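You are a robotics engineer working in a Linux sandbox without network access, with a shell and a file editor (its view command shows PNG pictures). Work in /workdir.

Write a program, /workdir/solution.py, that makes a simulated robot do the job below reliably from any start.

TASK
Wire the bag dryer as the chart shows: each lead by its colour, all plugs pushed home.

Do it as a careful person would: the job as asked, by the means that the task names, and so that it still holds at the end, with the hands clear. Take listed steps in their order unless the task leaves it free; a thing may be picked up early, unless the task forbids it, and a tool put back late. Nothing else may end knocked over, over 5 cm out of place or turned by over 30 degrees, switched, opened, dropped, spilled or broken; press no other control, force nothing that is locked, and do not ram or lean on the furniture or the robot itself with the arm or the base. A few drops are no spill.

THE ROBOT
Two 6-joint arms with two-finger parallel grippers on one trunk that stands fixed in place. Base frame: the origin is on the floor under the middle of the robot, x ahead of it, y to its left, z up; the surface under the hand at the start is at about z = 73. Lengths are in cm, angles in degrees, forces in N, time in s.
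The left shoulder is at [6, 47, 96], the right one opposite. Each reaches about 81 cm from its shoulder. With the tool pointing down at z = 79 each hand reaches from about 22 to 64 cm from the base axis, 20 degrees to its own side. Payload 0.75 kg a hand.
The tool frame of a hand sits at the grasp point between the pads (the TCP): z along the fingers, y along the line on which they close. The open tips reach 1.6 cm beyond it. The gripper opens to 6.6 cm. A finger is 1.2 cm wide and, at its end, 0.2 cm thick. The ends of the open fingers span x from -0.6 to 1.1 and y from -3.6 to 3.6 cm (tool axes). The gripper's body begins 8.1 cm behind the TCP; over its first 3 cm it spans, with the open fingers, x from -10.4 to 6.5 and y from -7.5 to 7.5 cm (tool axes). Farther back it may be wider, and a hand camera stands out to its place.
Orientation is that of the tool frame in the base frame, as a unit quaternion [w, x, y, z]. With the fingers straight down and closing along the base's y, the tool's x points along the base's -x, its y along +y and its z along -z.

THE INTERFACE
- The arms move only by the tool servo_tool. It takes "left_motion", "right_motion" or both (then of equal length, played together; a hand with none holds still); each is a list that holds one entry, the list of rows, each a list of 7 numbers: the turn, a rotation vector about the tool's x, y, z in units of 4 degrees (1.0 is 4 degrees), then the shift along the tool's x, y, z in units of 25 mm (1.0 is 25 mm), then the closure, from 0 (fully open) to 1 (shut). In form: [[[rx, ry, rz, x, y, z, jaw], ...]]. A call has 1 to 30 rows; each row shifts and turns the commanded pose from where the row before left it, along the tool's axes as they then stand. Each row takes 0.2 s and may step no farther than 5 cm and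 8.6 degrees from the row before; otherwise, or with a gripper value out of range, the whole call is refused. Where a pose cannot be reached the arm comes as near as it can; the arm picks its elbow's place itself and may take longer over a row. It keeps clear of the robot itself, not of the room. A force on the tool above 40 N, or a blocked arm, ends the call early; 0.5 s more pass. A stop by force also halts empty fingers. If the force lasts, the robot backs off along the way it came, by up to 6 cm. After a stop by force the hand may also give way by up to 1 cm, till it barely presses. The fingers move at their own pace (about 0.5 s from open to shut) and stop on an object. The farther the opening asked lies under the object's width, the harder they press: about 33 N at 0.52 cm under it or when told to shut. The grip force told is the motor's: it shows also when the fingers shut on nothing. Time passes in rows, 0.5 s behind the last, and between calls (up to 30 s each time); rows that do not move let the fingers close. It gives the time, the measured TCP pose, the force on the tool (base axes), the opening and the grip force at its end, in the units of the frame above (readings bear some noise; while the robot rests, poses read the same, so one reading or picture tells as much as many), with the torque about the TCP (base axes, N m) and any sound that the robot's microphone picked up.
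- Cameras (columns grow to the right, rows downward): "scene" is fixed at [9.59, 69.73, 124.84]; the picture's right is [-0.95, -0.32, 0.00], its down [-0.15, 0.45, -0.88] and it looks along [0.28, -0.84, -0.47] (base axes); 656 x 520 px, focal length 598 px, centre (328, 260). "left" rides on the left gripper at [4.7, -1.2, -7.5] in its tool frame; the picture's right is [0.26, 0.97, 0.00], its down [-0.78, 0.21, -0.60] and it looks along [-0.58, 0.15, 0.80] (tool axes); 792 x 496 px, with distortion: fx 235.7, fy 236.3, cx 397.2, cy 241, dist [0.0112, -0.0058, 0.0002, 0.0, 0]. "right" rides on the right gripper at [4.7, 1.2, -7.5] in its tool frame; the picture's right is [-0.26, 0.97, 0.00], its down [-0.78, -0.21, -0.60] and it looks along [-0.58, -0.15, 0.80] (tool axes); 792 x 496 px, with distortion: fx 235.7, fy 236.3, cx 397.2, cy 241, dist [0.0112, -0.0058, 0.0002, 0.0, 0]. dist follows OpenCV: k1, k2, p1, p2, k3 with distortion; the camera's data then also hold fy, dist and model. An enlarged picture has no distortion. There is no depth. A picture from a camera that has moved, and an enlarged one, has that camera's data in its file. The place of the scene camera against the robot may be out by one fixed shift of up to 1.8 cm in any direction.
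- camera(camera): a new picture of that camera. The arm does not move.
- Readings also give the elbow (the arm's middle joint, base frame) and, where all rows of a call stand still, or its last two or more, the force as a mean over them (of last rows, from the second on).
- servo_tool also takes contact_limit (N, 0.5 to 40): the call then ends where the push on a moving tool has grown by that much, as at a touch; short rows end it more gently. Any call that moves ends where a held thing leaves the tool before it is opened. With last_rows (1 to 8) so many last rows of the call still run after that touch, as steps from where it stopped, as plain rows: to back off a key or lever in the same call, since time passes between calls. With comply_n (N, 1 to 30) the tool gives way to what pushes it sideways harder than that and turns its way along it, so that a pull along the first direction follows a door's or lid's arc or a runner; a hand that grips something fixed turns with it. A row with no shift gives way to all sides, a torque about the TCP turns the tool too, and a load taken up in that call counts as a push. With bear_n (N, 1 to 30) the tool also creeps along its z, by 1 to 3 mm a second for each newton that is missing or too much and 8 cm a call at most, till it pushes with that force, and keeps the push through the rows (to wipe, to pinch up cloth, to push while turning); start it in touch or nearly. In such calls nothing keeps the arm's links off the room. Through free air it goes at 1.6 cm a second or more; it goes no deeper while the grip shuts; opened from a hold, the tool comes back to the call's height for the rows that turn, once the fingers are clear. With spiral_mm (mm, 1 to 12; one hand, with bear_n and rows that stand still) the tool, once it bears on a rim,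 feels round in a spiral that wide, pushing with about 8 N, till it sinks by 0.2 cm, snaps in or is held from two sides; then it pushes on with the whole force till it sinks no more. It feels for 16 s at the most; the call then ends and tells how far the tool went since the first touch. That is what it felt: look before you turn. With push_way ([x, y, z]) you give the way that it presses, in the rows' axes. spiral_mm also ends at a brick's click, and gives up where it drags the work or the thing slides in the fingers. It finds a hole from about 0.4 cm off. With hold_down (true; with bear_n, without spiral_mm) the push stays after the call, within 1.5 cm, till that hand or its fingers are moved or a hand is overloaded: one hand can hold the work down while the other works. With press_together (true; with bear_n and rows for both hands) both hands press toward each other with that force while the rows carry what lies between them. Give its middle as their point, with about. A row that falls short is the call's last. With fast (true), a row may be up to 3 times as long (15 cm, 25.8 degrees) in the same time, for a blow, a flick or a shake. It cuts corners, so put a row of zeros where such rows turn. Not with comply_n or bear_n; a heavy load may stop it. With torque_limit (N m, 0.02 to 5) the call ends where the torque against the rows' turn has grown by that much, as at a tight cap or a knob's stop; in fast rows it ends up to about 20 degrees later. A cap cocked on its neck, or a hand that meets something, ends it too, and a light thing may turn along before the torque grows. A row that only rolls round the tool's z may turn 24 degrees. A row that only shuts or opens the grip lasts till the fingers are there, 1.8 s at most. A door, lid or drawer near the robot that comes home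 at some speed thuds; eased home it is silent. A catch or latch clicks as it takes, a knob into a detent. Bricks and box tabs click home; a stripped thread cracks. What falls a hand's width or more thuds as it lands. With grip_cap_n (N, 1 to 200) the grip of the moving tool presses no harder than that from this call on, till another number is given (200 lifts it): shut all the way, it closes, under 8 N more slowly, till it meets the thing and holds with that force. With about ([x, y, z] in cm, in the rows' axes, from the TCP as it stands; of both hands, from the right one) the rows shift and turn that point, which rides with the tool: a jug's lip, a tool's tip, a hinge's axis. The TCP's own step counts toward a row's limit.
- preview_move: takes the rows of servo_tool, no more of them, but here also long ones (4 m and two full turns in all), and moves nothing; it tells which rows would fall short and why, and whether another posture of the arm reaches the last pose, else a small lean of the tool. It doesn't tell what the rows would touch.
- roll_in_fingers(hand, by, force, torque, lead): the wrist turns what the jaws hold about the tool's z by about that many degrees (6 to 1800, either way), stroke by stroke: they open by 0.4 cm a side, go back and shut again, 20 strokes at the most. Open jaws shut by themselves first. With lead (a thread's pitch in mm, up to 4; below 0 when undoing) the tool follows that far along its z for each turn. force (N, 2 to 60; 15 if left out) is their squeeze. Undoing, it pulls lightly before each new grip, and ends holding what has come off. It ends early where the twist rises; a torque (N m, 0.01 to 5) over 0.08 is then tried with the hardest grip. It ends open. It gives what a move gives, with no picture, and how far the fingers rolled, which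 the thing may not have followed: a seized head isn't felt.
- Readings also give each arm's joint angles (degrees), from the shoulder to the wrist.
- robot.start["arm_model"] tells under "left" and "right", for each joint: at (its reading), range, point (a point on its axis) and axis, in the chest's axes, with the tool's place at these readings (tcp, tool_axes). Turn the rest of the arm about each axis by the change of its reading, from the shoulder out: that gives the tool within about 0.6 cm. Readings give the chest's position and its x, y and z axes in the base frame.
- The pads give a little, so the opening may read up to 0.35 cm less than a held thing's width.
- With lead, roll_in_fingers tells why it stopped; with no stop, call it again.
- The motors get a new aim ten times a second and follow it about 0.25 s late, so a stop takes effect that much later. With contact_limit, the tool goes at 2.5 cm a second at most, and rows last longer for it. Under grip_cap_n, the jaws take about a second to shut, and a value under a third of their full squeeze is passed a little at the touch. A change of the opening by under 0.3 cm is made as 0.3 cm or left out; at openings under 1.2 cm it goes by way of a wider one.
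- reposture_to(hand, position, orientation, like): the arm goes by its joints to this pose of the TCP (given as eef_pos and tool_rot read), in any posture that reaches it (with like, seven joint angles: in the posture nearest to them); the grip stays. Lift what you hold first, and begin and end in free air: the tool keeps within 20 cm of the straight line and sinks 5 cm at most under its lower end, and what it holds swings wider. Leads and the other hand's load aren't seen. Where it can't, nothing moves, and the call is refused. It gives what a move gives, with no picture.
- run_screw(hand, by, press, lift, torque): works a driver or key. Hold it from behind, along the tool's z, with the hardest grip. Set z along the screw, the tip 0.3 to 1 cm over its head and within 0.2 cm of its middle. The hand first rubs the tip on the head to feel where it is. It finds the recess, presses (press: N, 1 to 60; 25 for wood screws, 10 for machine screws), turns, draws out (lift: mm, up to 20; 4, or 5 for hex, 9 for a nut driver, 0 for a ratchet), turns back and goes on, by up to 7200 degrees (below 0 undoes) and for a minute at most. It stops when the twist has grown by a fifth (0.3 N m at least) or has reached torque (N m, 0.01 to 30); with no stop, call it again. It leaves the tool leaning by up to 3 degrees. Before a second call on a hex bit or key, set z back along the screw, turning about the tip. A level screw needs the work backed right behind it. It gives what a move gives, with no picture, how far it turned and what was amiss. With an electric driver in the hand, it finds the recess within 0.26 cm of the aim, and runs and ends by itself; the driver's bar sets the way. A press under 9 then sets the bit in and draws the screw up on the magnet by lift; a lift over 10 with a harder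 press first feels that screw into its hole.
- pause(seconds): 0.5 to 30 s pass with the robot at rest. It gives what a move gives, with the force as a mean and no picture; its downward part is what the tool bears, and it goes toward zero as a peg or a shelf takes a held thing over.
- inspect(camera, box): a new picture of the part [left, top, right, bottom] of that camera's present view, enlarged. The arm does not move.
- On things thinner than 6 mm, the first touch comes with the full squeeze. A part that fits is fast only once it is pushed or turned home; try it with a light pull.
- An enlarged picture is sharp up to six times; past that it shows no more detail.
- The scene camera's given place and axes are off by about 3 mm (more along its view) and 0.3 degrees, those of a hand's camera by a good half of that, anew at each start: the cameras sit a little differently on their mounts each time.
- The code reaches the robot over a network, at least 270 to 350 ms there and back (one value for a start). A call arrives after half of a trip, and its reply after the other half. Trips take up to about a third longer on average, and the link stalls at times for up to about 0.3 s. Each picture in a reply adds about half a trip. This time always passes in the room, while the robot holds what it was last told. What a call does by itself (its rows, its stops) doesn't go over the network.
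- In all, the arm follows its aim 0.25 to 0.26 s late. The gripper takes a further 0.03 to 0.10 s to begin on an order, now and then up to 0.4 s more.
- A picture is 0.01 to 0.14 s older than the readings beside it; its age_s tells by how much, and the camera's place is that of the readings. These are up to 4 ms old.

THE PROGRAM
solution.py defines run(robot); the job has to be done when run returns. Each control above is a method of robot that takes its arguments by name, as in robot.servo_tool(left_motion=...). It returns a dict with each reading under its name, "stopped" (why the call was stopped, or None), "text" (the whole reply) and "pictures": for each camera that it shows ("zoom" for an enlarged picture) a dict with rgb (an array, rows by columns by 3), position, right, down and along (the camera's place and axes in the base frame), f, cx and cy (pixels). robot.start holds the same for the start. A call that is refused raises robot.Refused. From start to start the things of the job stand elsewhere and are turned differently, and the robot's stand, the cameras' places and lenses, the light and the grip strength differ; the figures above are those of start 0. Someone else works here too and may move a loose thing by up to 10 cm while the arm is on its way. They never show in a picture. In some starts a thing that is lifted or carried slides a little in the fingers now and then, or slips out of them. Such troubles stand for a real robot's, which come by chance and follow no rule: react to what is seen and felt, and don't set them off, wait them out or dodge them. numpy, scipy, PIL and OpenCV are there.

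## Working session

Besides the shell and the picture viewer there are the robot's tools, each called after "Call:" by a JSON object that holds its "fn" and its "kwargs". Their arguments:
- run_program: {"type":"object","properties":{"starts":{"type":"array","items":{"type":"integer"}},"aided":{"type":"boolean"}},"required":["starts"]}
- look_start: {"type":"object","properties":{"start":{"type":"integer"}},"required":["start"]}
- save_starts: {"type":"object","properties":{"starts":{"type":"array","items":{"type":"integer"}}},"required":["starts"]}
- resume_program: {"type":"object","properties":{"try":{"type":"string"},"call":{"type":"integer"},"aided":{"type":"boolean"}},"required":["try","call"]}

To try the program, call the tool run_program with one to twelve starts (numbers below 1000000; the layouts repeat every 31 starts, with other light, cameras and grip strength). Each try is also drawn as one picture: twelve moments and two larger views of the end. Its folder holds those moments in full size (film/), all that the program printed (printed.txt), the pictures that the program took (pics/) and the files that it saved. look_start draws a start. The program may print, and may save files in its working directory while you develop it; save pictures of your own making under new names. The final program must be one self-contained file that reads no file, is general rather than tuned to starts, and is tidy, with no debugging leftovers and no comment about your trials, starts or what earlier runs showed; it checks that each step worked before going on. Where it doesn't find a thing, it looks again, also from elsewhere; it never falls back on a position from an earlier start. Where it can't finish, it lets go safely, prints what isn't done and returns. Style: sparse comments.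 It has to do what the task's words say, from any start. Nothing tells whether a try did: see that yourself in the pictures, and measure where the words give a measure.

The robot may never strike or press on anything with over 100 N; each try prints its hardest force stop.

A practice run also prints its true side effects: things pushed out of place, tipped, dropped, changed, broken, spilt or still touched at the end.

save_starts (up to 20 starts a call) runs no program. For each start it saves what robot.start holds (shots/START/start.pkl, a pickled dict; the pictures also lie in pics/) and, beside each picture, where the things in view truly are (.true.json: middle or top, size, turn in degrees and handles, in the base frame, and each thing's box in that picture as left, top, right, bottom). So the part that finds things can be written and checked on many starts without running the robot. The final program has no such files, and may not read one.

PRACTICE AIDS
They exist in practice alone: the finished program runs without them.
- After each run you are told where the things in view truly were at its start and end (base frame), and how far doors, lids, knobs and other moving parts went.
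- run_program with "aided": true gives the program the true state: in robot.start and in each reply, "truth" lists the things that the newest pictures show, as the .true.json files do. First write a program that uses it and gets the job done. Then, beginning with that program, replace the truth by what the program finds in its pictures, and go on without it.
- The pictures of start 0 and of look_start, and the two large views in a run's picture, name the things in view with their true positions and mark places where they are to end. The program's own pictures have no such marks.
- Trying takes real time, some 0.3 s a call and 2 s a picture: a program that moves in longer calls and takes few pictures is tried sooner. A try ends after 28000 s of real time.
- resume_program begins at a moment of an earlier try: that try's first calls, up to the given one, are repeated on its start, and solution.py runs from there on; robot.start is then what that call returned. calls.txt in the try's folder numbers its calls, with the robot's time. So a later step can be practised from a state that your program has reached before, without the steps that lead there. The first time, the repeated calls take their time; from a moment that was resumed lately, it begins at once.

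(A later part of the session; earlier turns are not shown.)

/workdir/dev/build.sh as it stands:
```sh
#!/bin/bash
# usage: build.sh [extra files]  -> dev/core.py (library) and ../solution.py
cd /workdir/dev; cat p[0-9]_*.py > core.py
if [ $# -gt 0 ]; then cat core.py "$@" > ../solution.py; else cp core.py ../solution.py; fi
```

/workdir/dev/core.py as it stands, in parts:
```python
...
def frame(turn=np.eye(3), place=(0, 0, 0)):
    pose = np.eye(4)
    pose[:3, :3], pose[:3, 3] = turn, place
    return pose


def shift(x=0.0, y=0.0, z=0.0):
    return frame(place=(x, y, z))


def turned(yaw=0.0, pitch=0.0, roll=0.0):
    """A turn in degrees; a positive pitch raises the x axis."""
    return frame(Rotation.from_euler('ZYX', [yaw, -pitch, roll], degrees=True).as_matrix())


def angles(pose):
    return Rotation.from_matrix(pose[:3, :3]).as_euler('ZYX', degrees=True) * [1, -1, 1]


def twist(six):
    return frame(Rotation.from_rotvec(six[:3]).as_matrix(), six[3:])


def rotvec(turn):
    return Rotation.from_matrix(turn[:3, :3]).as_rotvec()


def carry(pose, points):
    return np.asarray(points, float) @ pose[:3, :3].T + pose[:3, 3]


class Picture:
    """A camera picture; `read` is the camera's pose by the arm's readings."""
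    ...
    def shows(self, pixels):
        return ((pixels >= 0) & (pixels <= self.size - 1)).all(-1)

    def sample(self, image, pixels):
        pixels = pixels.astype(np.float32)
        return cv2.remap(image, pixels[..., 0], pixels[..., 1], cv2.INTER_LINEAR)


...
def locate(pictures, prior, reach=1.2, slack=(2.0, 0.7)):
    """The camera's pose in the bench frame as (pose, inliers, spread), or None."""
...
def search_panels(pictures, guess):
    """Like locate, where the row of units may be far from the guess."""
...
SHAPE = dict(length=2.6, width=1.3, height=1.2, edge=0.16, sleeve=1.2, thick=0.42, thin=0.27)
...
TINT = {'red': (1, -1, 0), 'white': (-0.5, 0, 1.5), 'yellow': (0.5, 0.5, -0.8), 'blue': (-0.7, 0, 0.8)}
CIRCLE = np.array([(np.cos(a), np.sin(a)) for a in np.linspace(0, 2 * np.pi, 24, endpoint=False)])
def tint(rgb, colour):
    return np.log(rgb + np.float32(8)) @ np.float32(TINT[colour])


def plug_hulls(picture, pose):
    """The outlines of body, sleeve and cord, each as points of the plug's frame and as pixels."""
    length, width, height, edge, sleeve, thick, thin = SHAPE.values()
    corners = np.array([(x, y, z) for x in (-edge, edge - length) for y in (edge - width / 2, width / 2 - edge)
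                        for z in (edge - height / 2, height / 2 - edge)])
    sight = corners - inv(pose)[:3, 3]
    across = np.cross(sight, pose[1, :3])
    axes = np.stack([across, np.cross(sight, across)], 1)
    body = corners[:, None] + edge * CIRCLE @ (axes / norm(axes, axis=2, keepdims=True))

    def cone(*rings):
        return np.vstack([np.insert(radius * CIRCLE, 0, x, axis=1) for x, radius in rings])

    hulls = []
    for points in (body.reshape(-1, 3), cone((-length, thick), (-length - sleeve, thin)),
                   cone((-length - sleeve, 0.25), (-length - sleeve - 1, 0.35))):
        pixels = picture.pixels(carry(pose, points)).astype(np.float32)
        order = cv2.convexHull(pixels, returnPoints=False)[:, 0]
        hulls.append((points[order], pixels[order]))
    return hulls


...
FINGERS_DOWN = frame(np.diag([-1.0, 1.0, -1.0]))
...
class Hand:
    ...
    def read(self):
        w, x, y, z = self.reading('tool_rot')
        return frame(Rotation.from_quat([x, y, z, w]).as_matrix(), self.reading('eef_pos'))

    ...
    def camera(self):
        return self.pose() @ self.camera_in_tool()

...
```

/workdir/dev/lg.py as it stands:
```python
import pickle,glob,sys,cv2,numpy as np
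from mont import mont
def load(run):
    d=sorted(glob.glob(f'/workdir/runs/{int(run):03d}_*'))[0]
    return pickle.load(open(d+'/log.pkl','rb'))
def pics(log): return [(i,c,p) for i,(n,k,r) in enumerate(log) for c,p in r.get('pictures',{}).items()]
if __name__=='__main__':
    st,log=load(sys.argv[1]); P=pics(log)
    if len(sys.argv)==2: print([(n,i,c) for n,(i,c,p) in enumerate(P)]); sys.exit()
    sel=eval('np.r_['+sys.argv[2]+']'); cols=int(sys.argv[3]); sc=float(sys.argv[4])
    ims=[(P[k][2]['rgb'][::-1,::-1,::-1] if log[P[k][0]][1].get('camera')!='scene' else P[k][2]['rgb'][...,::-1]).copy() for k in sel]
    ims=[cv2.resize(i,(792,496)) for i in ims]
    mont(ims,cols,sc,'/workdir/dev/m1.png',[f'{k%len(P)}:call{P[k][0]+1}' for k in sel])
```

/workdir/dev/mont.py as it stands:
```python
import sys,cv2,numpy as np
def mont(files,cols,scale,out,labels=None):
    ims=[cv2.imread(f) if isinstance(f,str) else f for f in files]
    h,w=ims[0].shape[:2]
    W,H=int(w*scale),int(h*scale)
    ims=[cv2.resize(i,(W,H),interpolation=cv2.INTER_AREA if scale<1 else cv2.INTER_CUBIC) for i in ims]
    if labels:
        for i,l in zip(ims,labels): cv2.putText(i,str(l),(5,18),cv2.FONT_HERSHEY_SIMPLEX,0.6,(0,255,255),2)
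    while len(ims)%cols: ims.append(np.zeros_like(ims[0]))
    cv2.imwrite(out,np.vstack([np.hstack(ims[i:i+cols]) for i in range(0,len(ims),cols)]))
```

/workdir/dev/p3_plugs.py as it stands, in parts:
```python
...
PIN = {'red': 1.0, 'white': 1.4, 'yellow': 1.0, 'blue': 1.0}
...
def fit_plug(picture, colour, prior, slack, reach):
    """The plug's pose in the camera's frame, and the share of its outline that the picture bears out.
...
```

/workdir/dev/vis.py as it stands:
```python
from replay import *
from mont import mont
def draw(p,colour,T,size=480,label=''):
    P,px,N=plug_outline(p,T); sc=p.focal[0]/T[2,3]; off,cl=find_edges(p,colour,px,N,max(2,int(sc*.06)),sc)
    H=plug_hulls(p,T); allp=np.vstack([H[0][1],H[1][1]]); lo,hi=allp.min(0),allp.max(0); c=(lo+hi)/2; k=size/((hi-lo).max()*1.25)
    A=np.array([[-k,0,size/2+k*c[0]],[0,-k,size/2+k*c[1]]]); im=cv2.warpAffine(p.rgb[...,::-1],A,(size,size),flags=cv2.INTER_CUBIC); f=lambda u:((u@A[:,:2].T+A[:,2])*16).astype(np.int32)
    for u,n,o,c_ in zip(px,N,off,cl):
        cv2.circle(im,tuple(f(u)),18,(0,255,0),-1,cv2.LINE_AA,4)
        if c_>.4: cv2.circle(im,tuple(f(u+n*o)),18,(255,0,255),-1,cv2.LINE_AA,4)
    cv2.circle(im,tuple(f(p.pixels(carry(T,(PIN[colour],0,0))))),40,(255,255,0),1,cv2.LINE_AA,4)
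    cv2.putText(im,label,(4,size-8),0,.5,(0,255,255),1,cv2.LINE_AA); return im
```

View /workdir/dev/m2.png

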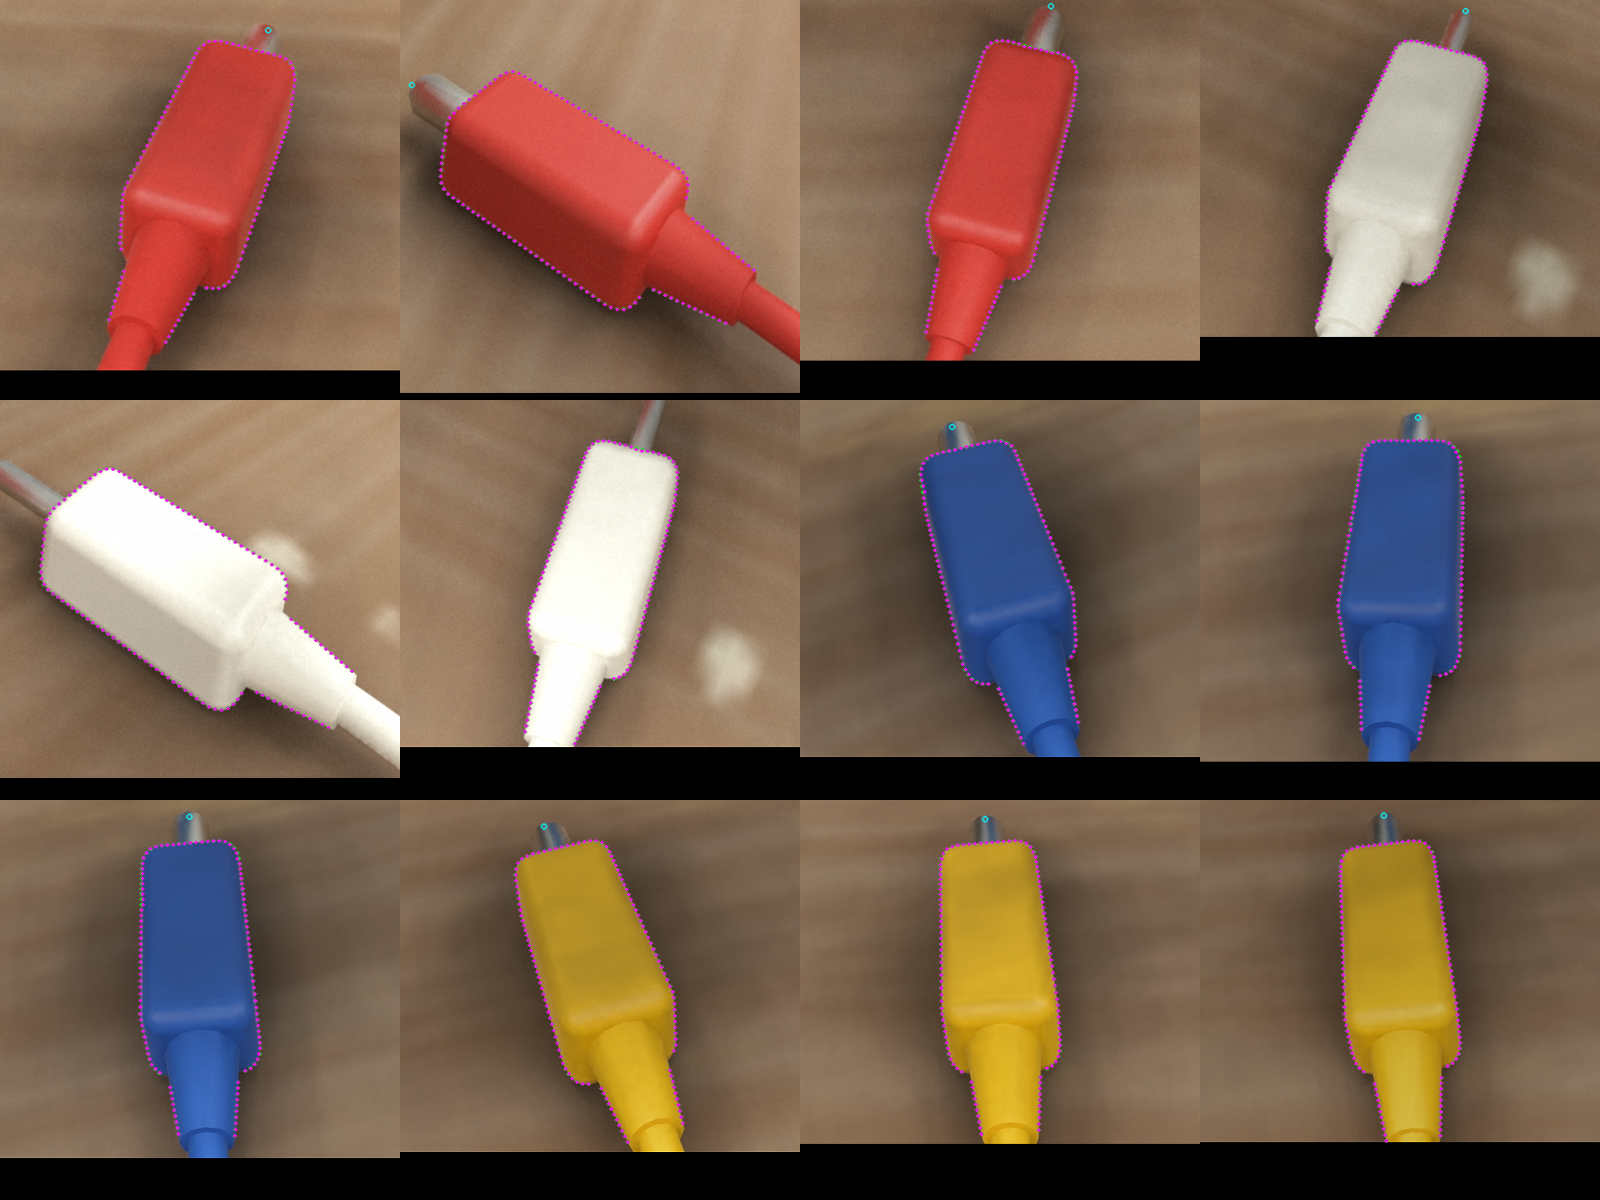

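```bash
cd /workdir/dev; sed -i 's/^SHAPE = .*/SHAPE = dict(length=2.8, width=1.3, height=1.2, edge=0.265, sleeve=1.0, thick=0.42, thin=0.275)/' p3_plugs.py; ./build.sh; cat > t16.py <<'E'
from vis import *
V=[]
for i,h,ps in walk(8):
    if len(ps)<2: continue
    col='red' if i<36 else 'white' if i<60 else 'blue' if i<108 else 'yellow'
    cal=h.calibration; B=shift(*cal.values[:3])@turned(cal.values[3]); C=h.fix[0] if h.fix and len(h.fix[1])>10 else h.camera()
    P=max([inv(B)@shift(*t['centre'])@turned(t['yaw']+90)@shift(2.4-PIN[col]+(PIN[col]-1)/2) for t in h.robot.start['truth'] if t['name']==col+' plug'],key=lambda p:p[1,3]*h.sign)
    P[2,3]=.6
    T,q=fit_plug(ps[0],col,inv(C)@P,(1,1,5,.5,.5,.1),.5); W0=inv(P)@C@T; T,q2=fit_plug(ps[1],col,T,(3,3,3,.3,.3,.3),.15)
    W=inv(P)@C@T; print(i,col,h.fix and len(h.fix[1]),W0[:3,3],W[:3,3],angles(W),round(q,2),round(q2,2))
T=None
for i,h,ps in walk(7):
    if i<70 or h.side!='left': continue
    C=h.fix[0] if h.fix else h.camera()
    if i<85: T=inv(C)@shift(-10.83,1.5,.6)@turned(-.7); T,q=fit_plug(ps[0],'red',T,(1,1,5,.5,.5,.1),.5)
    T,q=fit_plug(ps[1],'red',T,(3,5,3,.3,.3,.3),.15); W=C@T; I=turned(0,25)@FINGERS_DOWN@h.mount@T
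    print(i,len(h.fix[1]),'tip',carry(W,(1,0,0)),angles(W),'in hand',carry(I,(1,0,0)),angles(I),round(q,2)); V.append(draw(ps[1],'red',T,400,str(i)))
mont(V[:8],4,1,'m1.png')
E
python3 t16.py
```

```text
24 red 15 [-0.13 -0.09 -0.21] [-0.13 -0.08 -0.23] [ 0.17  0.02 -0.02] 0.98 1.0
29 red 13 [-0.09 -0.   -0.15] [-0.1  -0.01 -0.17] [-0.32 -0.65  0.  ] 0.99 0.99
34 red 13 [-0.19  0.09 -0.18] [-0.26  0.07 -0.09] [ 0.13  0.03 -0.22] 1.0 1.0
39 white 13 [-0.17  0.19 -0.07] [-0.15  0.21 -0.12] [-0.23 -0.32 -0.09] 1.0 1.0
45 white 20 [-0.12  0.2  -0.14] [-0.11  0.19 -0.14] [-0.34 -0.41  0.11] 1.0 1.0
50 white 14 [-0.08  0.17 -0.11] [-0.09  0.15 -0.09] [-0.04 -0.31  0.04] 1.0 0.98
89 blue 8 [-0.12  0.15 -0.09] [-0.14  0.16 -0.06] [-0.01 -0.26  0.36] 0.95 0.99
97 blue 8 [-0.06  0.06 -0.12] [-0.07  0.07 -0.11] [-0.12 -0.35  0.01] 0.94 0.98
105 blue 8 [-0.14 -0.06 -0.21] [-0.14 -0.06 -0.26] [-0.03 -1.28 -0.1 ] 0.93 1.0
111 yellow 10 [-0.07  0.18 -0.09] [-0.08  0.18 -0.08] [ 0.25 -0.02 -0.13] 1.0 1.0
119 yellow 15 [-0.12  0.25 -0.12] [-0.15  0.25 -0.1 ] [-0.02 -0.42  0.05] 1.0 1.0
127 yellow 16 [-0.16  0.18 -0.12] [-0.2   0.18 -0.12] [ 0.14 -0.56  0.07] 1.0 1.0
72 13 tip [-9.61  1.55  0.41] [ 0.34 -0.34 -0.64] in hand [ 3.2  -0.11 -3.9 ] [ 1.07 -0.41 -0.98] 0.98
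79 12 tip [-9.6   1.56  0.45] [ 0.21 -0.33 -0.28] in hand [ 3.27  0.09 -1.45] [ 0.89 -0.17 -0.2 ] 0.88
82 23 tip [-9.43  1.27  0.41] [-0.45  0.35 -0.85] in hand [ 3.19 -0.01 -1.45] [ 0.55 -0.17 -0.19] 0.66
88 15 tip [-4.4   5.73  3.83] [-0.11  0.98 -0.98] in hand [ 3.25 -0.01 -1.46] [ 0.43  0.44 -0.37] 0.7
93 24 tip [-2.49  5.79  3.66] [ 0.15  1.23 -0.94] in hand [ 3.28 -0.01 -1.47] [ 0.3   0.98 -0.5 ] 0.71
97 30 tip [0.09 5.75 3.65] [-0.07  0.85 -1.03] in hand [ 3.22 -0.02 -1.45] [ 0.25  0.53 -0.61] 0.66
108 28 tip [0.11 4.44 4.3 ] [-1.16 -0.63 -1.11] in hand [ 3.24 -0.01 -1.45] [ 0.49  0.75 -0.84] 0.64
113 21 tip [0.12 2.68 3.38] [-3.06 -2.37 -0.42] in hand [ 3.24 -0.01 -1.45] [ 0.49  0.75 -0.84] 0.0
118 24 tip [1.99 3.32 4.02] [-2.55 -1.06 -1.42] in hand [ 3.22  0.06 -1.45] [ 0.05  0.68 -0.82] 0.03
123 35 tip [1.94 5.13 6.03] [-2.02 -0.63 -0.13] in hand [ 3.14  0.19 -1.49] [-0.48  1.   -0.76] 0.02
```

View /workdir/dev/m1.png

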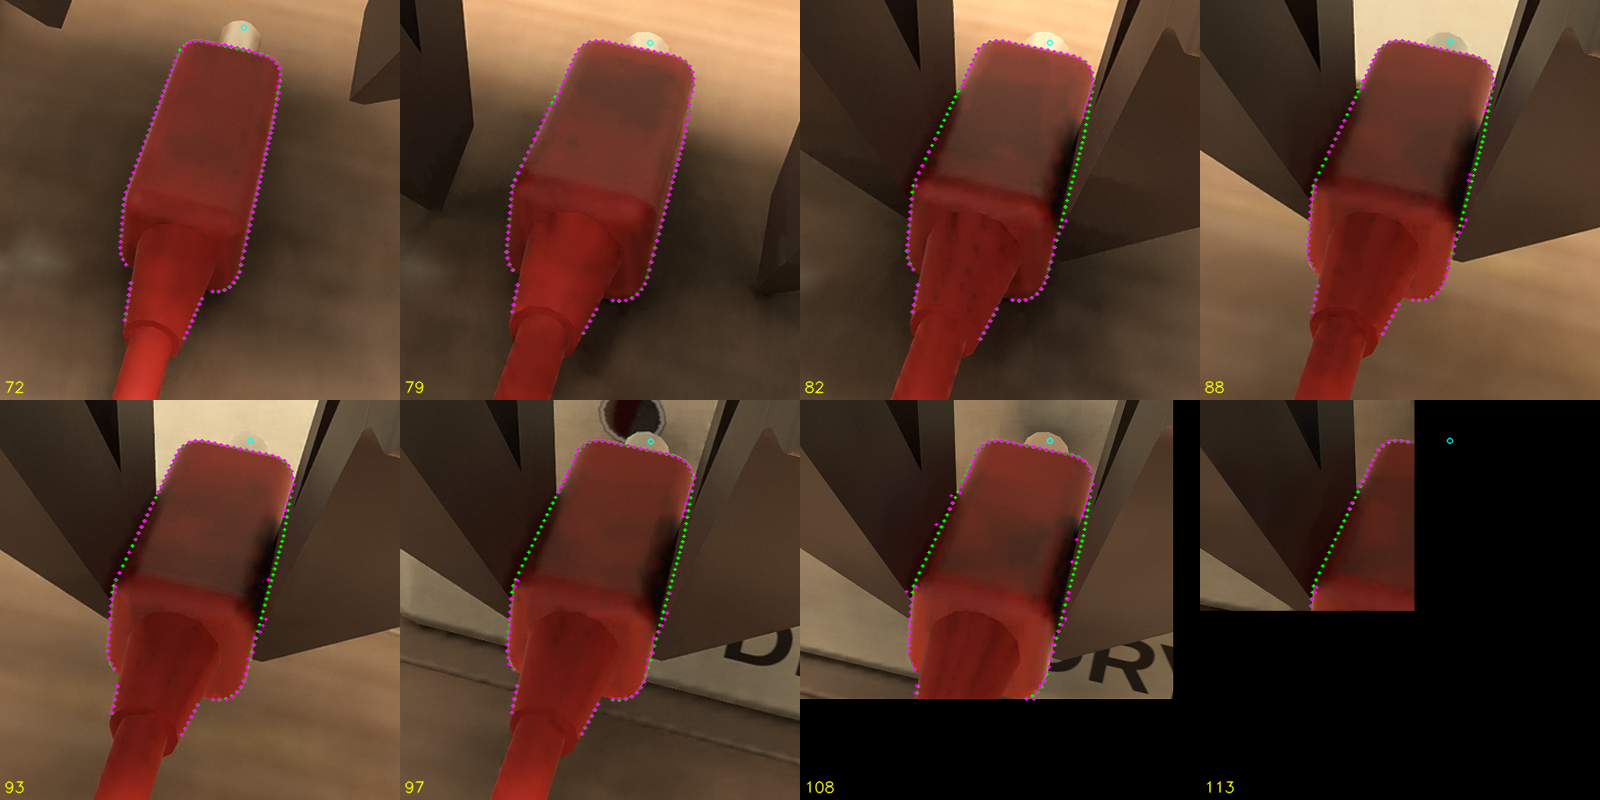

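```bash
cd /workdir/dev; python3 lg.py 8 "0,3,1,4,2,5" 2 1
```

```text
(no output)
```

View /workdir/dev/m1.png

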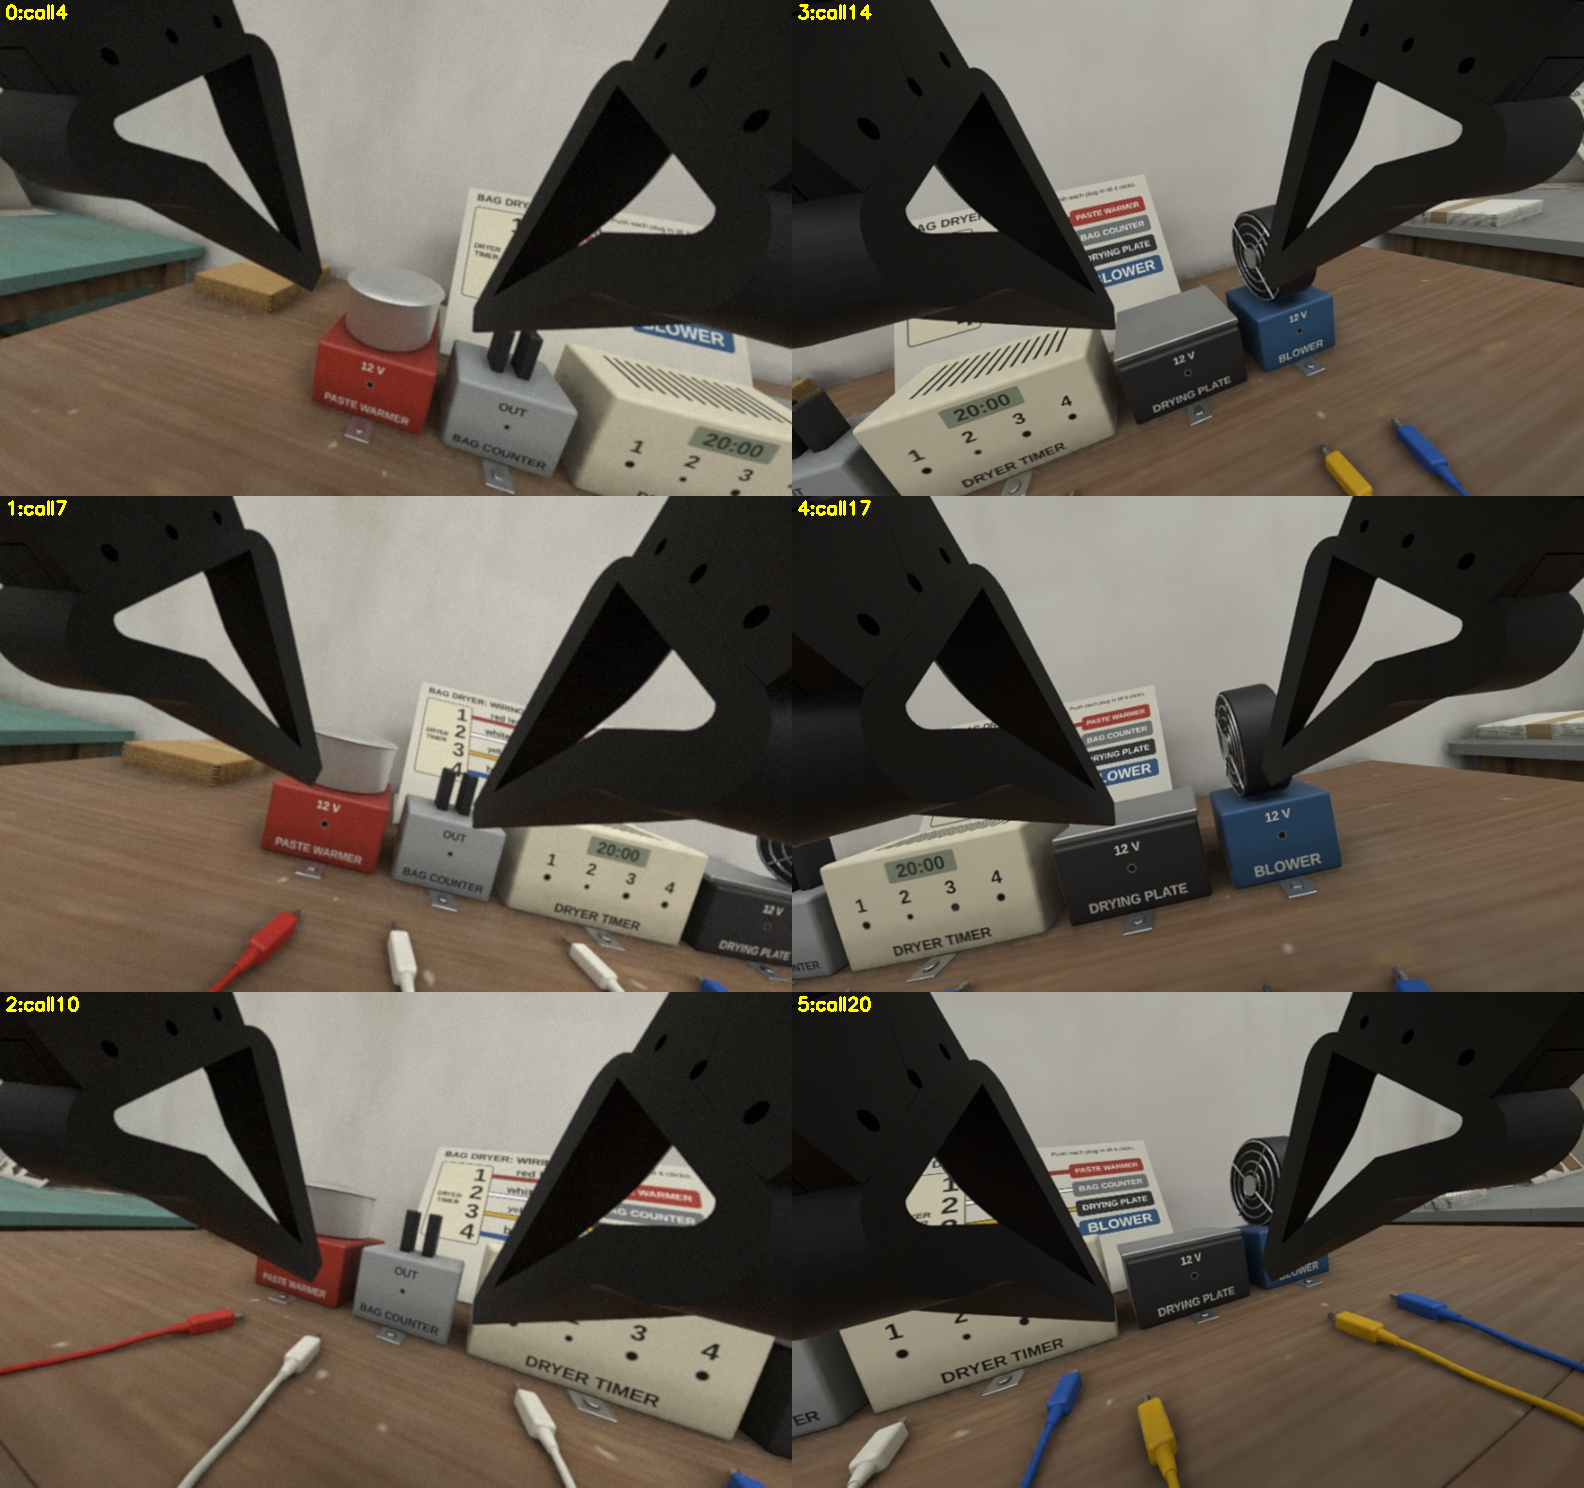

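```bash
cd /workdir/dev; cat > layouts.py <<'E'
from replay import *
import pickle
def layout(k):
    st=pickle.load(open(f'/workdir/shots/{k}/start.pkl','rb'))
    import json,glob
    T={}
    for f in glob.glob(f'/workdir/shots/{k}/pics/*.true.json'):
        d=json.load(open(f)); d=d if isinstance(d,list) else d.get('things',d)
        for t in d: T[(t['name'],tuple(t['centre']))]=t
    return st,list(T.values())
if __name__=='__main__':
  for k in range(31):
    st,T=layout(k); c=[t for t in T if t['name']=='wiring chart']
    s=''
    for col in('red','white','yellow','blue'):
        s+=' '+col[0].upper()+' '+' '.join(f"({t['centre'][0]:.0f},{t['centre'][1]:.0f})" for t in sorted([t for t in T if t['name']==col+' plug'],key=lambda t:-t['centre'][1]))+''.join([f" {t['yaw']+90:.0f}°" for t in T if t['name']==col+' plug'][:1])
    print(k,c and (c[0]['centre'][:2],c[0]['yaw']+90),s,{t['name'] for t in T if not any(w in t['name'] for w in('plug','lead','chart'))} or '')
E
python3 layouts.py
```

```text
0 ([70.4, -0.6], 2.0)  R (36,28) (36,2) 0° W (37,21) (38,6) 4° Y (42,-9) (39,-24) -12° B (38,-4) (38,-31) 2° 
1 []  R (40,31) (39,4) -3° W (34,25) (37,9) 17° Y (37,-9) (34,-24) -14° B (34,-5) (37,-32) 7° 
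2 []  R (41,27) (41,-0) 2° W (42,20) (41,4) -4° Y (39,-5) (43,-20) 18° B (36,-10) (46,-35) 22° 
3 []  R (39,28) (31,2) -16° W (35,23) (34,8) -3° Y (31,-7) (36,-21) 19° B (44,5) (43,-22) -2° 
4 ([71.9, 10.0], 0.0)  R (39,40) (42,14) 7° W (40,32) (34,19) -4° Y (42,2) (37,-13) -20° B (38,9) (42,-18) 10° 
5 []  R (34,29) (42,3) 17° W (34,25) (36,10) 9° Y (40,-12) (39,-27) -1° B (33,6) (41,-20) 17° 
6 ([76.3, -16.3], 1.0)  R (39,18) (43,-8) 8° W (45,12) (43,-3) -7° Y (46,-20) (42,-35) -13° B (46,-12) (44,-39) -5° 
7 ([70.3, 0.8], 5.0)  R (34,29) (36,2) 3° W (34,22) (39,7) 18° Y (42,-9) (39,-24) -11° B (43,-5) (38,-31) -11° 
8 ([69.9, 0.2], 4.0)  R (39,28) (36,1) -5° W (35,21) (34,6) -5° Y (30,-10) (39,-23) 29° B (43,-4) (36,-29) -16° 
9 []  R (41,24) (38,-3) -5° W (34,17) (30,3) -13° Y (36,-13) (38,-27) 1° B (43,-11) (41,-38) -8° 
10 ([71.9, -10.0], 0.0)  R (39,18) (31,-8) -18° W (40,10) (43,-5) 11° Y (36,-20) (37,-36) 3° B (42,-15) (37,-42) -11° 
11 []  R (40,30) (33,4) -16° W (41,25) (35,11) -24° Y (33,-10) (41,-23) 23° B (43,-6) (41,-33) -4° 
12 []  R (45,36) (37,10) -16° W (42,30) (44,14) 5° Y (44,-5) (44,-20) 1° B (43,2) (43,-25) 0° 
13 []  R (35,36) (39,10) 9° W (41,32) (42,16) 3° Y (38,-5) (43,-19) 18° B (36,3) (34,-24) -5° 
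14 ([70.9, 9.7], 1.0)  R (38,38) (40,11) 4° W (32,31) (32,15) -1° Y (32,4) (37,-11) 19° B (43,1) (41,-26) -3° 
15 ([71.3, 5.1], 1.0)  R (37,34) (35,7) -4° W (41,26) (39,11) -10° Y (32,4) (32,-12) 0° B (40,-1) (41,-28) 3° 
16 []  R (37,30) (44,4) 14° W (35,16) (37,1) 7° Y (35,-9) (31,-24) -15° B (38,-3) (34,-30) -9° 
17 ([71.6, 1.1], -1.0)  R (39,31) (41,4) 2° W (33,24) (35,9) 13° Y (35,-8) (39,-23) 14° B (43,-4) (32,-29) -25° 
18 []  R (40,30) (41,3) 4° W (43,26) (40,11) -14° Y (40,-11) (31,-24) -38° B (35,-2) (35,-29) -1° 
19 ([70.6, -4.8], 2.0)  R (39,23) (34,-4) -10° W (37,17) (40,2) 11° Y (44,-12) (37,-26) -23° B (41,-5) (35,-31) -13° 
20 ([71.5, 0.4], 0.0)  R (41,28) (37,1) -9° W (32,21) (36,7) 16° Y (31,-9) (38,-23) 27° B (43,-8) (37,-35) -11° 
21 ([70.0, 10.5], 5.0)  R (33,38) (36,11) 6° W (33,29) (41,16) 31° Y (38,-1) (34,-16) -16° B (39,6) (39,-21) 3° 
22 ([71.6, 5.7], 0.0)  R (38,36) (36,10) -4° W (39,29) (36,14) -8° Y (39,6) (39,-10) -8° B (44,-4) (37,-30) -10° 
23 ([71.9, 0.0], 0.0)  R (31,29) (40,4) 20° W (38,23) (35,8) -15° Y (34,-8) (40,-22) 24° B (38,-2) (36,-28) -4° 
24 ([71.6, -2.2], 0.0)  R (40,30) (44,4) 8° W (46,22) (36,10) -37° Y (33,-10) (38,-24) 22° B (33,-4) (38,-30) 11° 
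25 ([72.0, -10.4], 0.0)  R (40,17) (35,-9) -11° W (33,12) (38,-2) 22° Y (36,-18) (30,-32) -21° B (36,-14) (41,-41) 7° 
26 []  R (39,34) (43,8) 16° W (42,30) (41,14) -3° Y (46,-4) (46,-20) -1° B (43,4) (37,-23) -15° 
27 []  R (39,26) (36,-1) -8° W (47,32) (40,19) -28° Y (45,-6) (40,-20) -18° B (44,0) (46,-26) 5° 
28 []  R (44,27) (47,-0) 5° W (46,19) (44,4) -9° Y (47,-12) (39,-25) -34° B (42,-7) (37,-34) -10° 
29 ([70.6, 3.7], 1.0)  R (40,36) (42,10) 3° W (30,20) (32,5) 7° Y (38,-2) (32,-17) -22° B (40,6) (42,-21) 3° 
30 []  R (41,32) (42,6) 1° W (38,26) (43,11) 19° Y (44,-2) (44,-17) 0° B (34,4) (42,-22) 18° 
```

```bash
cd /workdir/dev; mkdir -p old; cp p4_arms.py old/p4_arms_v1.py; cp core.py old/core_v1.py; cp replay.py old/replay_v1.py
python3 - <<'E'
s=open('p3_plugs.py').read()
s=s.replace("SHAPE = dict(length=2.8, width=1.3, height=1.2, edge=0.265, sleeve=1.0, thick=0.42, thin=0.275)\n","LENGTH, WIDTH, HEIGHT, EDGE, SLEEVE = 2.8, 1.3, 1.2, 0.265, 1.0\nLYING_Z = 0.47\n")
s=s.replace("    length, width, height, edge, sleeve, thick, thin = SHAPE.values()\n","")
s=s.replace("(-edge, edge - length) for y in (edge - width / 2, width / 2 - edge)","(-EDGE, EDGE - LENGTH) for y in (EDGE - WIDTH / 2, WIDTH / 2 - EDGE)").replace("(edge - height / 2, height / 2 - edge)","(EDGE - HEIGHT / 2, HEIGHT / 2 - EDGE)").replace("+ edge * CIRCLE","+ EDGE * CIRCLE")
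s=s.replace("cone((-length, thick), (-length - sleeve, thin))","cone((-LENGTH, 0.42), (-LENGTH - SLEEVE, 0.275))").replace("cone((-length - sleeve, 0.25), (-length - sleeve - 1, 0.35))","cone((-LENGTH - SLEEVE, 0.25), (-LENGTH - SLEEVE - 1, 0.35))")
s+='''

class Overview:
    """The bench in front of the units as seen from above, with each lead's colour picked out."""
    STEP, FAR, LEFT = 0.1, 0.5, 50.0

    def __init__(self, picture, camera):
        self.picture, self.camera = picture, camera
        rows, cols = np.indices((360, 1020))
        seen = carry(inv(camera), self.place(rows, cols))
        pixels = picture.pixels(seen)
        self.valid = picture.shows(pixels) & (seen[..., 2] > 3) & (norm(seen, axis=2) < 45)
        rgb = picture.sample(cv2.GaussianBlur(picture.rgb, (0, 0), 0.6), pixels)
        lit = rgb[self.valid & (rgb[..., 0] > 60)]
        bench = np.median(lit, 0) if len(lit) else np.full(3, 100)
        over = {colour: tint(rgb, colour) - tint(bench, colour) for colour in TINT}
        self.masks = {'red': over['red'] > 0.5, 'white': (over['white'] > 0.5) & (over['blue'] < 0.8),
                      'yellow': over['yellow'] > 0.55, 'blue': over['blue'] > 0.8}

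    def place(self, rows, cols):
        return np.stack(np.broadcast_arrays(self.FAR - rows * self.STEP, self.LEFT - cols * self.STEP, 0.6), -1)

    def at(self, mask, points):
        cells = np.round(((self.FAR, self.LEFT) - points[..., :2]) / self.STEP).astype(int)
        cells = np.clip(cells, 0, np.array(mask.shape) - 1)
        return (mask & self.valid)[cells[..., 0], cells[..., 1]]

    def plugs(self, colour):
        """The poses of the plugs of this colour that lie on the bench, the clearest first."""
        mask = self.masks[colour] & self.valid
        room = cv2.distanceTransform(np.pad(mask, 1).astype(np.uint8), cv2.DIST_L2, 5)[1:-1, 1:-1] * self.STEP
        _, _, stats, middles = cv2.connectedComponentsWithStats((room > 0.42).astype(np.uint8))
        areas = stats[:, cv2.CC_STAT_AREA] * self.STEP ** 2
        headings = np.arange(0, 360, 5)
        ways = np.column_stack([np.cos(np.radians(headings)), np.sin(np.radians(headings)), 0 * headings])
        found = []
        for blob in [i for i in np.argsort(abs(areas - 2)) if 0.25 < areas[i] < 9][:6]:
            middle = self.place(*middles[blob][::-1])
            behind, ahead = (self.at(mask, middle + ways[:, None] * np.arange(*span, 0.1)[:, None]).mean(1)
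                             for span in ((-3.4, 1.0), (2.6, 3.6)))
            score = np.convolve(np.tile(behind - 0.5 * ahead, 3), (1, 2, 3, 2, 1), 'same')[72:144]
            fits = []
            for heading in headings[score.argmax()] + np.array([0, -25, 25, 180]):
                guess = shift(*middle[:2], LYING_Z) @ turned(heading) @ shift(1.5)
                pose, share = fit_plug(self.picture, colour, inv(self.camera) @ guess, (4, 4, 20, 1, 0.7, 0.25), 0.7)
                fits.append((share, self.camera @ pose))
                if share > 0.85:
                    break
            found.append(max(fits, key=lambda fit: fit[0]))
        return [(pose, share) for share, pose in sorted(found, key=lambda fit: -fit[0]) if share > 0.55]
'''
open('p3_plugs.py','w').write(s)
E
cat > p4_arms.py <<'E'

# ---------------------------------------------------------------- the arms

FINGERS_DOWN = frame(np.diag([-1.0, 1.0, -1.0]))
FULL_OPENING = 6.6
# per joint: how far it trails its aim through friction, and its stiffness in N cm a radian
SLACK = np.radians([0.18, 0.8, 0.25, 0.1, 0.1, 0.0])
STIFFNESS = np.degrees([112, 500, 450, 130, 300, 100])


def tool_pose(x, y, z, yaw=0.0, pitch=0.0):
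    return shift(x, y, z) @ turned(yaw, pitch) @ FINGERS_DOWN


def distance(a, b):
    """How far two poses lie apart, in cm and in degrees."""
    return norm(a[:3, 3] - b[:3, 3]), np.degrees(norm(rotvec(inv(a) @ b)))


class Arm:
    """The kinematics of one arm in the base frame; joints are in radians."""

    def __init__(self, start, side):
        model = start['arm_model'][side]
        self.used = [i for i, axis in enumerate(model['axis']) if norm(axis) > 0.5]
        chest = frame(Rotation.from_matrix(np.array(start['chest axes']).T).as_matrix(), start['chest position'])
        axes = np.array(model['axis'])[self.used] @ chest[:3, :3].T
        self.axes = axes / norm(axes, axis=1, keepdims=True)
        self.points = carry(chest, np.array(model['point'])[self.used])
        self.tool = chest @ frame(Rotation.from_matrix(np.array(model['tool_axes']).T).as_matrix(), model['tcp'])
        self.limits = np.radians(model['range'])[self.used]
        self.tool, self.axes, self.points = self.chain(-np.radians(model['at'])[self.used])

    def chain(self, joints):
        """The tool's pose, and each joint's axis and a point on it."""
        pose, axes, points = np.eye(4), [], []
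        turns = Rotation.from_rotvec(self.axes * joints[:, None]).as_matrix()
        for axis, point, turn in zip(self.axes, self.points, turns):
            axes.append(pose[:3, :3] @ axis)
            points.append(carry(pose, point))
            pose = pose @ frame(turn, point - turn @ point)
        return pose @ self.tool, np.array(axes), np.array(points)

    def pose(self, joints):
        return self.chain(joints)[0]

    def jacobian(self, joints, point=(0, 0, 0)):
        """Turn and shift of a point of the tool for each joint."""
        pose, axes, points = self.chain(joints)
        return np.vstack([axes.T, np.cross(axes, carry(pose, point) - points).T])

    def bring(self, joints, point, place):
        """The joints with the first three changed so that a point of the tool comes to this place."""
        joints = joints.copy()
        for _ in range(25):
            miss = place - carry(self.pose(joints), point)
            if norm(miss) < 0.002:
                return joints
            slope = self.jacobian(joints, point)[3:, :3]
            step = np.linalg.solve(slope.T @ slope + 0.3 * np.eye(3), slope.T @ miss)
            joints[:3] += step / max(1, abs(step).max() / 0.4)
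        return None

    def solve(self, goal, bend):
        """The joints for this pose with the wrist bent this way (1 or -1), or None out of reach."""
        wrist = carry(inv(self.tool), self.points[4])
        joints = self.bring(np.radians([40, 20, 90, 0, 0, 0]), wrist, carry(goal, wrist))
        if joints is None:
            return None
        basis = np.column_stack([self.axes[3], self.axes[4], np.cross(self.axes[3], self.axes[4])])
        rest = basis.T @ self.tool[:3, :3] @ self.pose(joints)[:3, :3].T @ goal[:3, :3] @ self.tool[:3, :3].T @ basis
        roll, pitch = np.arctan2(bend * rest[1, 0], -bend * rest[2, 0]), bend * np.arccos(np.clip(rest[0, 0], -1, 1))
        spin = np.arctan2(bend * rest[0, 1], bend * rest[0, 2]) * np.sign(self.axes[3] @ self.axes[5])
        return np.r_[joints[:3], roll, pitch, spin]

    def strain(self, joints):
        """A cost for postures near a joint's limit, a stretched elbow or a straight wrist."""
        if joints is None:
            return np.inf
        margin = np.degrees(np.minimum(joints - self.limits[:, 0], self.limits[:, 1] - joints))
        margin = np.r_[margin / (10, 10, 10, 40, 10, 25), np.degrees([joints[2] - 0.25, abs(joints[4])]) / (45, 18)]
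        return np.inf if margin.min() < 0.15 else np.sum((1 / np.minimum(margin, 1) - 1) ** 2)


class Calibration:
    """Kalman filter for where the bench stands, and how far each arm is from its readings.

    Per arm: six joint offsets, six sags under the hand's weight, and the camera's turn and shift on its mount.
    """
    ARM = {'left': slice(4, 22), 'right': slice(22, 40)}

    def __init__(self):
        arm = np.r_[[0.05] * 6, [0.015] * 6, [0.004] * 3, [0.15] * 3]
        self.values = np.r_[50.0, 0.0, 73.0, 0.0, np.zeros(36)]
        self.covariance = np.diag(np.r_[10, 20, 1, 8, arm, arm] ** 2)

    def bench(self):
        return shift(*self.values[:3]) @ turned(self.values[3])

    def update(self, predict, camera, spread):
        """Fits the values to a camera pose that was seen, unless that is far from the predicted one."""
        def miss(values):
            self.values = values
            off = inv(camera) @ predict()
            return np.r_[rotvec(off), off[:3, 3]]

        noise = np.diag(np.repeat([np.radians(np.hypot(spread[0], 0.25)), np.hypot(spread[1], 0.07)], 3) ** 2)
        values = before = self.values
        for _ in range(3):
            now = miss(values)
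            slope = np.column_stack([(miss(values + 1e-5 * e) - now) / 1e-5 for e in np.eye(len(values))])
            surprise = slope @ (values - before) - now
            weight = inv(slope @ self.covariance @ slope.T + noise)
            gain = self.covariance @ slope.T @ weight
            values = before + gain @ surprise
        taken = surprise @ weight @ surprise < 40
        self.values = values if taken else before
        if taken:
            self.covariance = self.covariance - gain @ slope @ self.covariance
        return taken


class Hand:
    """One arm with its gripper and camera. Poses are true ones, in the bench frame."""

    def __init__(self, robot, side, calibration):
        self.robot, self.side, self.calibration = robot, side, calibration
        self.sign = 1 if side == 'left' else -1
        self.arm = Arm(robot.start, side)
        self.lens = Picture(robot.start['pictures'][side])
        self.opening, self.fixes, self.clicks = FULL_OPENING, 0, 0
        self.take(robot.start)
        self.mount = inv(self.arm.pose(self.joints)) @ self.lens.read
        self.aim, self.bias, self.trim = self.joints, np.zeros(6), np.eye(4)

    def reading(self, name):
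        return self.state[f'{self.side}_{name}']

    def take(self, state):
        """Takes in a reply; the tool's pose sharpens the rounded joint angles."""
        self.state = state
        self.clicks += 'click' in state['text']
        joints = np.radians(self.reading('joint angles'))[self.arm.used]
        pose = self.arm.pose(joints)
        turn = Rotation.from_quat(np.roll(self.reading('tool_rot'), -1)).as_matrix() @ pose[:3, :3].T
        weights = np.repeat([0.6, 0.08], 3)
        slope = np.vstack([self.arm.jacobian(joints) * weights[:, None], np.eye(6)])
        miss = np.r_[np.r_[rotvec(turn), self.reading('eef_pos') - pose[:3, 3]] * weights, np.zeros(6)]
        self.joints = joints + np.linalg.lstsq(slope, miss, rcond=None)[0]

    def offsets(self, joints):
        values = self.calibration.values[Calibration.ARM[self.side]]
        return values[:6] - values[6:12] * self.arm.jacobian(joints)[5] / 40

    def pose(self, joints=None):
        joints = self.joints if joints is None else joints
        return self.trim @ inv(self.calibration.bench()) @ self.arm.pose(joints + self.offsets(joints))

    def camera_in_tool(self):
        return self.mount @ twist(self.calibration.values[Calibration.ARM[self.side]][12:])

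    def camera(self):
        return self.pose() @ self.camera_in_tool()

    def solve(self, goal, bend=None):
        """The joint readings at which the tool has this pose, or None."""
        bend = bend or np.sign(self.joints[4] + self.offsets(self.joints)[4])
        joints = self.arm.solve(self.calibration.bench() @ inv(self.trim) @ goal, bend)
        return None if joints is None else joints - self.offsets(joints - self.offsets(joints))

    def nearby(self, goal, point=(0, 0, 0)):
        """Joints close to the present ones that bring a point of the tool exactly, and its turn nearly, to the goal."""
        joints, weights = self.joints, np.repeat([12.0, 10.0], 3)
        turn = self.calibration.bench()[:3, :3]
        for _ in range(4):
            pose = self.pose(joints)
            miss = np.r_[turn @ rotvec(goal @ inv(pose)), turn @ (carry(goal, point) - carry(pose, point))]
            slope = self.arm.jacobian(joints + self.offsets(joints), point) * weights[:, None]
            joints = joints + np.linalg.solve(slope.T @ slope + np.eye(6), slope.T @ (miss * weights) + self.joints - joints)
        return joints

    def force(self):
        """The force on the tool, roughly."""
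        return self.calibration.bench()[:3, :3].T @ self.reading('force')

    def send(self, aims, rest=0, pace=3.0, **options):
        """Moves the joints' aim through these postures, the tool's on straight lines; tells why it was stopped."""
        closure = min(1.0, max(0.0, 1 - self.opening / FULL_OPENING))
        poses = [self.arm.pose(self.aim)]
        for aim in aims:
            start, end = poses[-1], self.arm.pose(aim)
            far, turn = distance(start, end)
            count = int(np.ceil(max(far / pace, turn / 5, abs(aim - self.aim).max() / 0.12, 1)))
            for share in np.arange(1, count + 1) / count:
                joints = self.aim + (aim - self.aim) * share
                straight = self.arm.bring(joints, (0, 0, 0), start[:3, 3] + (end[:3, 3] - start[:3, 3]) * share)
                poses.append(self.arm.pose(joints if straight is None else straight))
            self.aim = aim
        rows = []
        for start, end in zip(poses, poses[1:] + poses[-1:] * rest):
            parts = int(np.ceil(max(np.array(distance(start, end)) / (4.5, 8)) + 1e-9))
            step, turn = (inv(start) @ end)[:3, 3] / parts, rotvec(inv(start) @ end) / parts
            rows += [[*np.degrees(turn) / 4, *step @ Rotation.from_rotvec(turn * i).as_matrix() / 2.5, closure]
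                     for i in range(parts)]
        for first in range(0, len(rows), 30):
            motion = [[[float(value) for value in row] for row in rows[first:first + 30]]]
            self.take(self.robot.servo_tool(**{f'{self.side}_motion': motion}, **options))
            if self.state['stopped']:
                self.aim = self.joints + self.bias
                break
        return self.state['stopped']

    def lead(self, start, goal):
        """The aim that takes the joints from start to goal in spite of their friction."""
        return goal + self.bias + SLACK * np.clip((goal - start) / np.radians(0.12), -1, 1)

    def drive(self, *postures, **options):
        """Moves through postures in free air, and learns from the last how the joints trail their aim."""
        starts = (self.joints, *postures)
        stopped = self.send([self.lead(start, goal) for start, goal in zip(starts, postures)], **options)
        if distance(self.arm.pose(self.aim), self.arm.pose(self.joints))[0] > 3.5:
            self.aim = self.joints + self.bias
        elif not stopped:
            self.bias += np.clip(0.6 * (postures[-1] - self.joints), -0.006, 0.006)
            self.aim = self.aim + (self.aim - self.joints) * (abs(self.aim - self.joints) > 0.15) * -1
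        return stopped

    def settle(self, goal, point=(0, 0, 0), within=(0.15, 0.15, 0.15), tries=6, **options):
        """Small moves till a point of the tool is this close to where the goal has it."""
        for attempt in range(tries + 1):
            miss = carry(goal, point) - carry(self.pose(), point)
            if (abs(miss) < within).all() and distance(goal, self.pose())[1] < 3:
                return True
            if attempt == tries or self.drive(self.nearby(goal, point), **options):
                return False

    def reposture(self, joints):
        pose = self.arm.pose(joints)
        like = np.zeros(7)
        like[self.arm.used] = np.degrees(joints)
        self.take(self.robot.reposture_to(
            hand=self.side, position=pose[:3, 3].tolist(), like=like.tolist(),
            orientation=np.roll(Rotation.from_matrix(pose[:3, :3]).as_quat(), 1).tolist()))
        self.aim = joints

    def grip(self, opening):
        self.opening = opening
        self.send([], rest=4)
        return self.reading('grip_width')

    def look(self):
        return Picture(self.robot.camera(camera=self.side)['pictures'][self.side])

    def zoom(self, point, times):
        """An enlarged picture around a point of the bench frame."""
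        half = self.lens.size / times / 2
        middle = np.clip(self.lens.pixels(carry(inv(self.camera()), point)), half, self.lens.size - half)
        box = [int(value) for value in (*(middle - half), *(middle + half))]
        return Picture(self.robot.inspect(camera=self.side, box=box)['pictures']['zoom'])

    def fix(self, *pictures):
        """Takes the hand's bearings from the panels in these pictures; tells whether that worked."""
        found = locate(pictures, self.camera()) if self.fixes else search_panels(pictures, self.camera())
        if not found or len(found[1]) < 8:
            return False
        trim, self.trim = self.trim, np.eye(4)
        if not self.calibration.update(self.camera, found[0], found[2]):
            self.trim = trim
            return False
        self.trim = found[0] @ inv(self.camera())
        self.fixes += 1
        return True
E
./build.sh; cat > t17.py <<'E'
from core import *
from lg import load
import time
np.set_printoptions(precision=2,suppress=True,linewidth=170)
st,log=load(8)
for side in('left','right'):
    A=Arm(st,side); E=[]
    for n,k,r in log:
        if side+'_motion' in k:
            q=np.radians(r[side+'_joint angles'])[A.used]; s=A.solve(A.pose(q),np.sign(q[4])); 
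            E.append(np.degrees(abs(s-q)).max() if s is not None else -1)
    print(np.array(E))
t=time.time(); [A.solve(A.pose(q),1) for _ in range(10)]; print((time.time()-t)/10)
E
python3 t17.py
```

```text
[0.03 0.03 0.03 0.03 0.04 0.04 0.02 0.02 0.02 0.02 0.03 0.03 0.03 0.01 0.01 0.01 0.03 0.03 0.03 0.03 0.04 0.04 0.04 0.03 0.03 0.03 0.03 0.08 0.15 0.15 0.15 0.14 0.14
 0.14 0.14 0.15 0.15 0.15 0.15 0.15 0.15 0.15 0.15 0.14 0.04 0.04 0.04 0.04 0.04 0.04 0.04 0.04 0.04 0.04 0.04 0.04 0.04 0.04 0.02]
[0.02 0.02 0.02 0.08 0.08 0.03 0.03 0.01 0.05 0.13 0.13 0.13 0.24 0.24 0.24 0.24 0.24 0.24 0.85 0.9  1.71 1.71 3.1  3.89 0.07 0.14 0.14 0.15 0.38 0.37 0.37 0.37 0.37
 0.37 0.65 1.29 2.11 0.92 0.47 0.47 0.46 0.44 0.46 0.46 0.43 0.42 0.35 0.35 0.3  0.29 0.26 0.26 0.24 0.23 0.2  0.2  0.19 0.18 0.91 1.25 1.26 2.32 2.31 0.02 0.02 0.02
 0.02 0.02 0.02 0.02 0.02 0.02 0.02 0.02 0.02 0.02 0.01]
0.0009106874465942382
```

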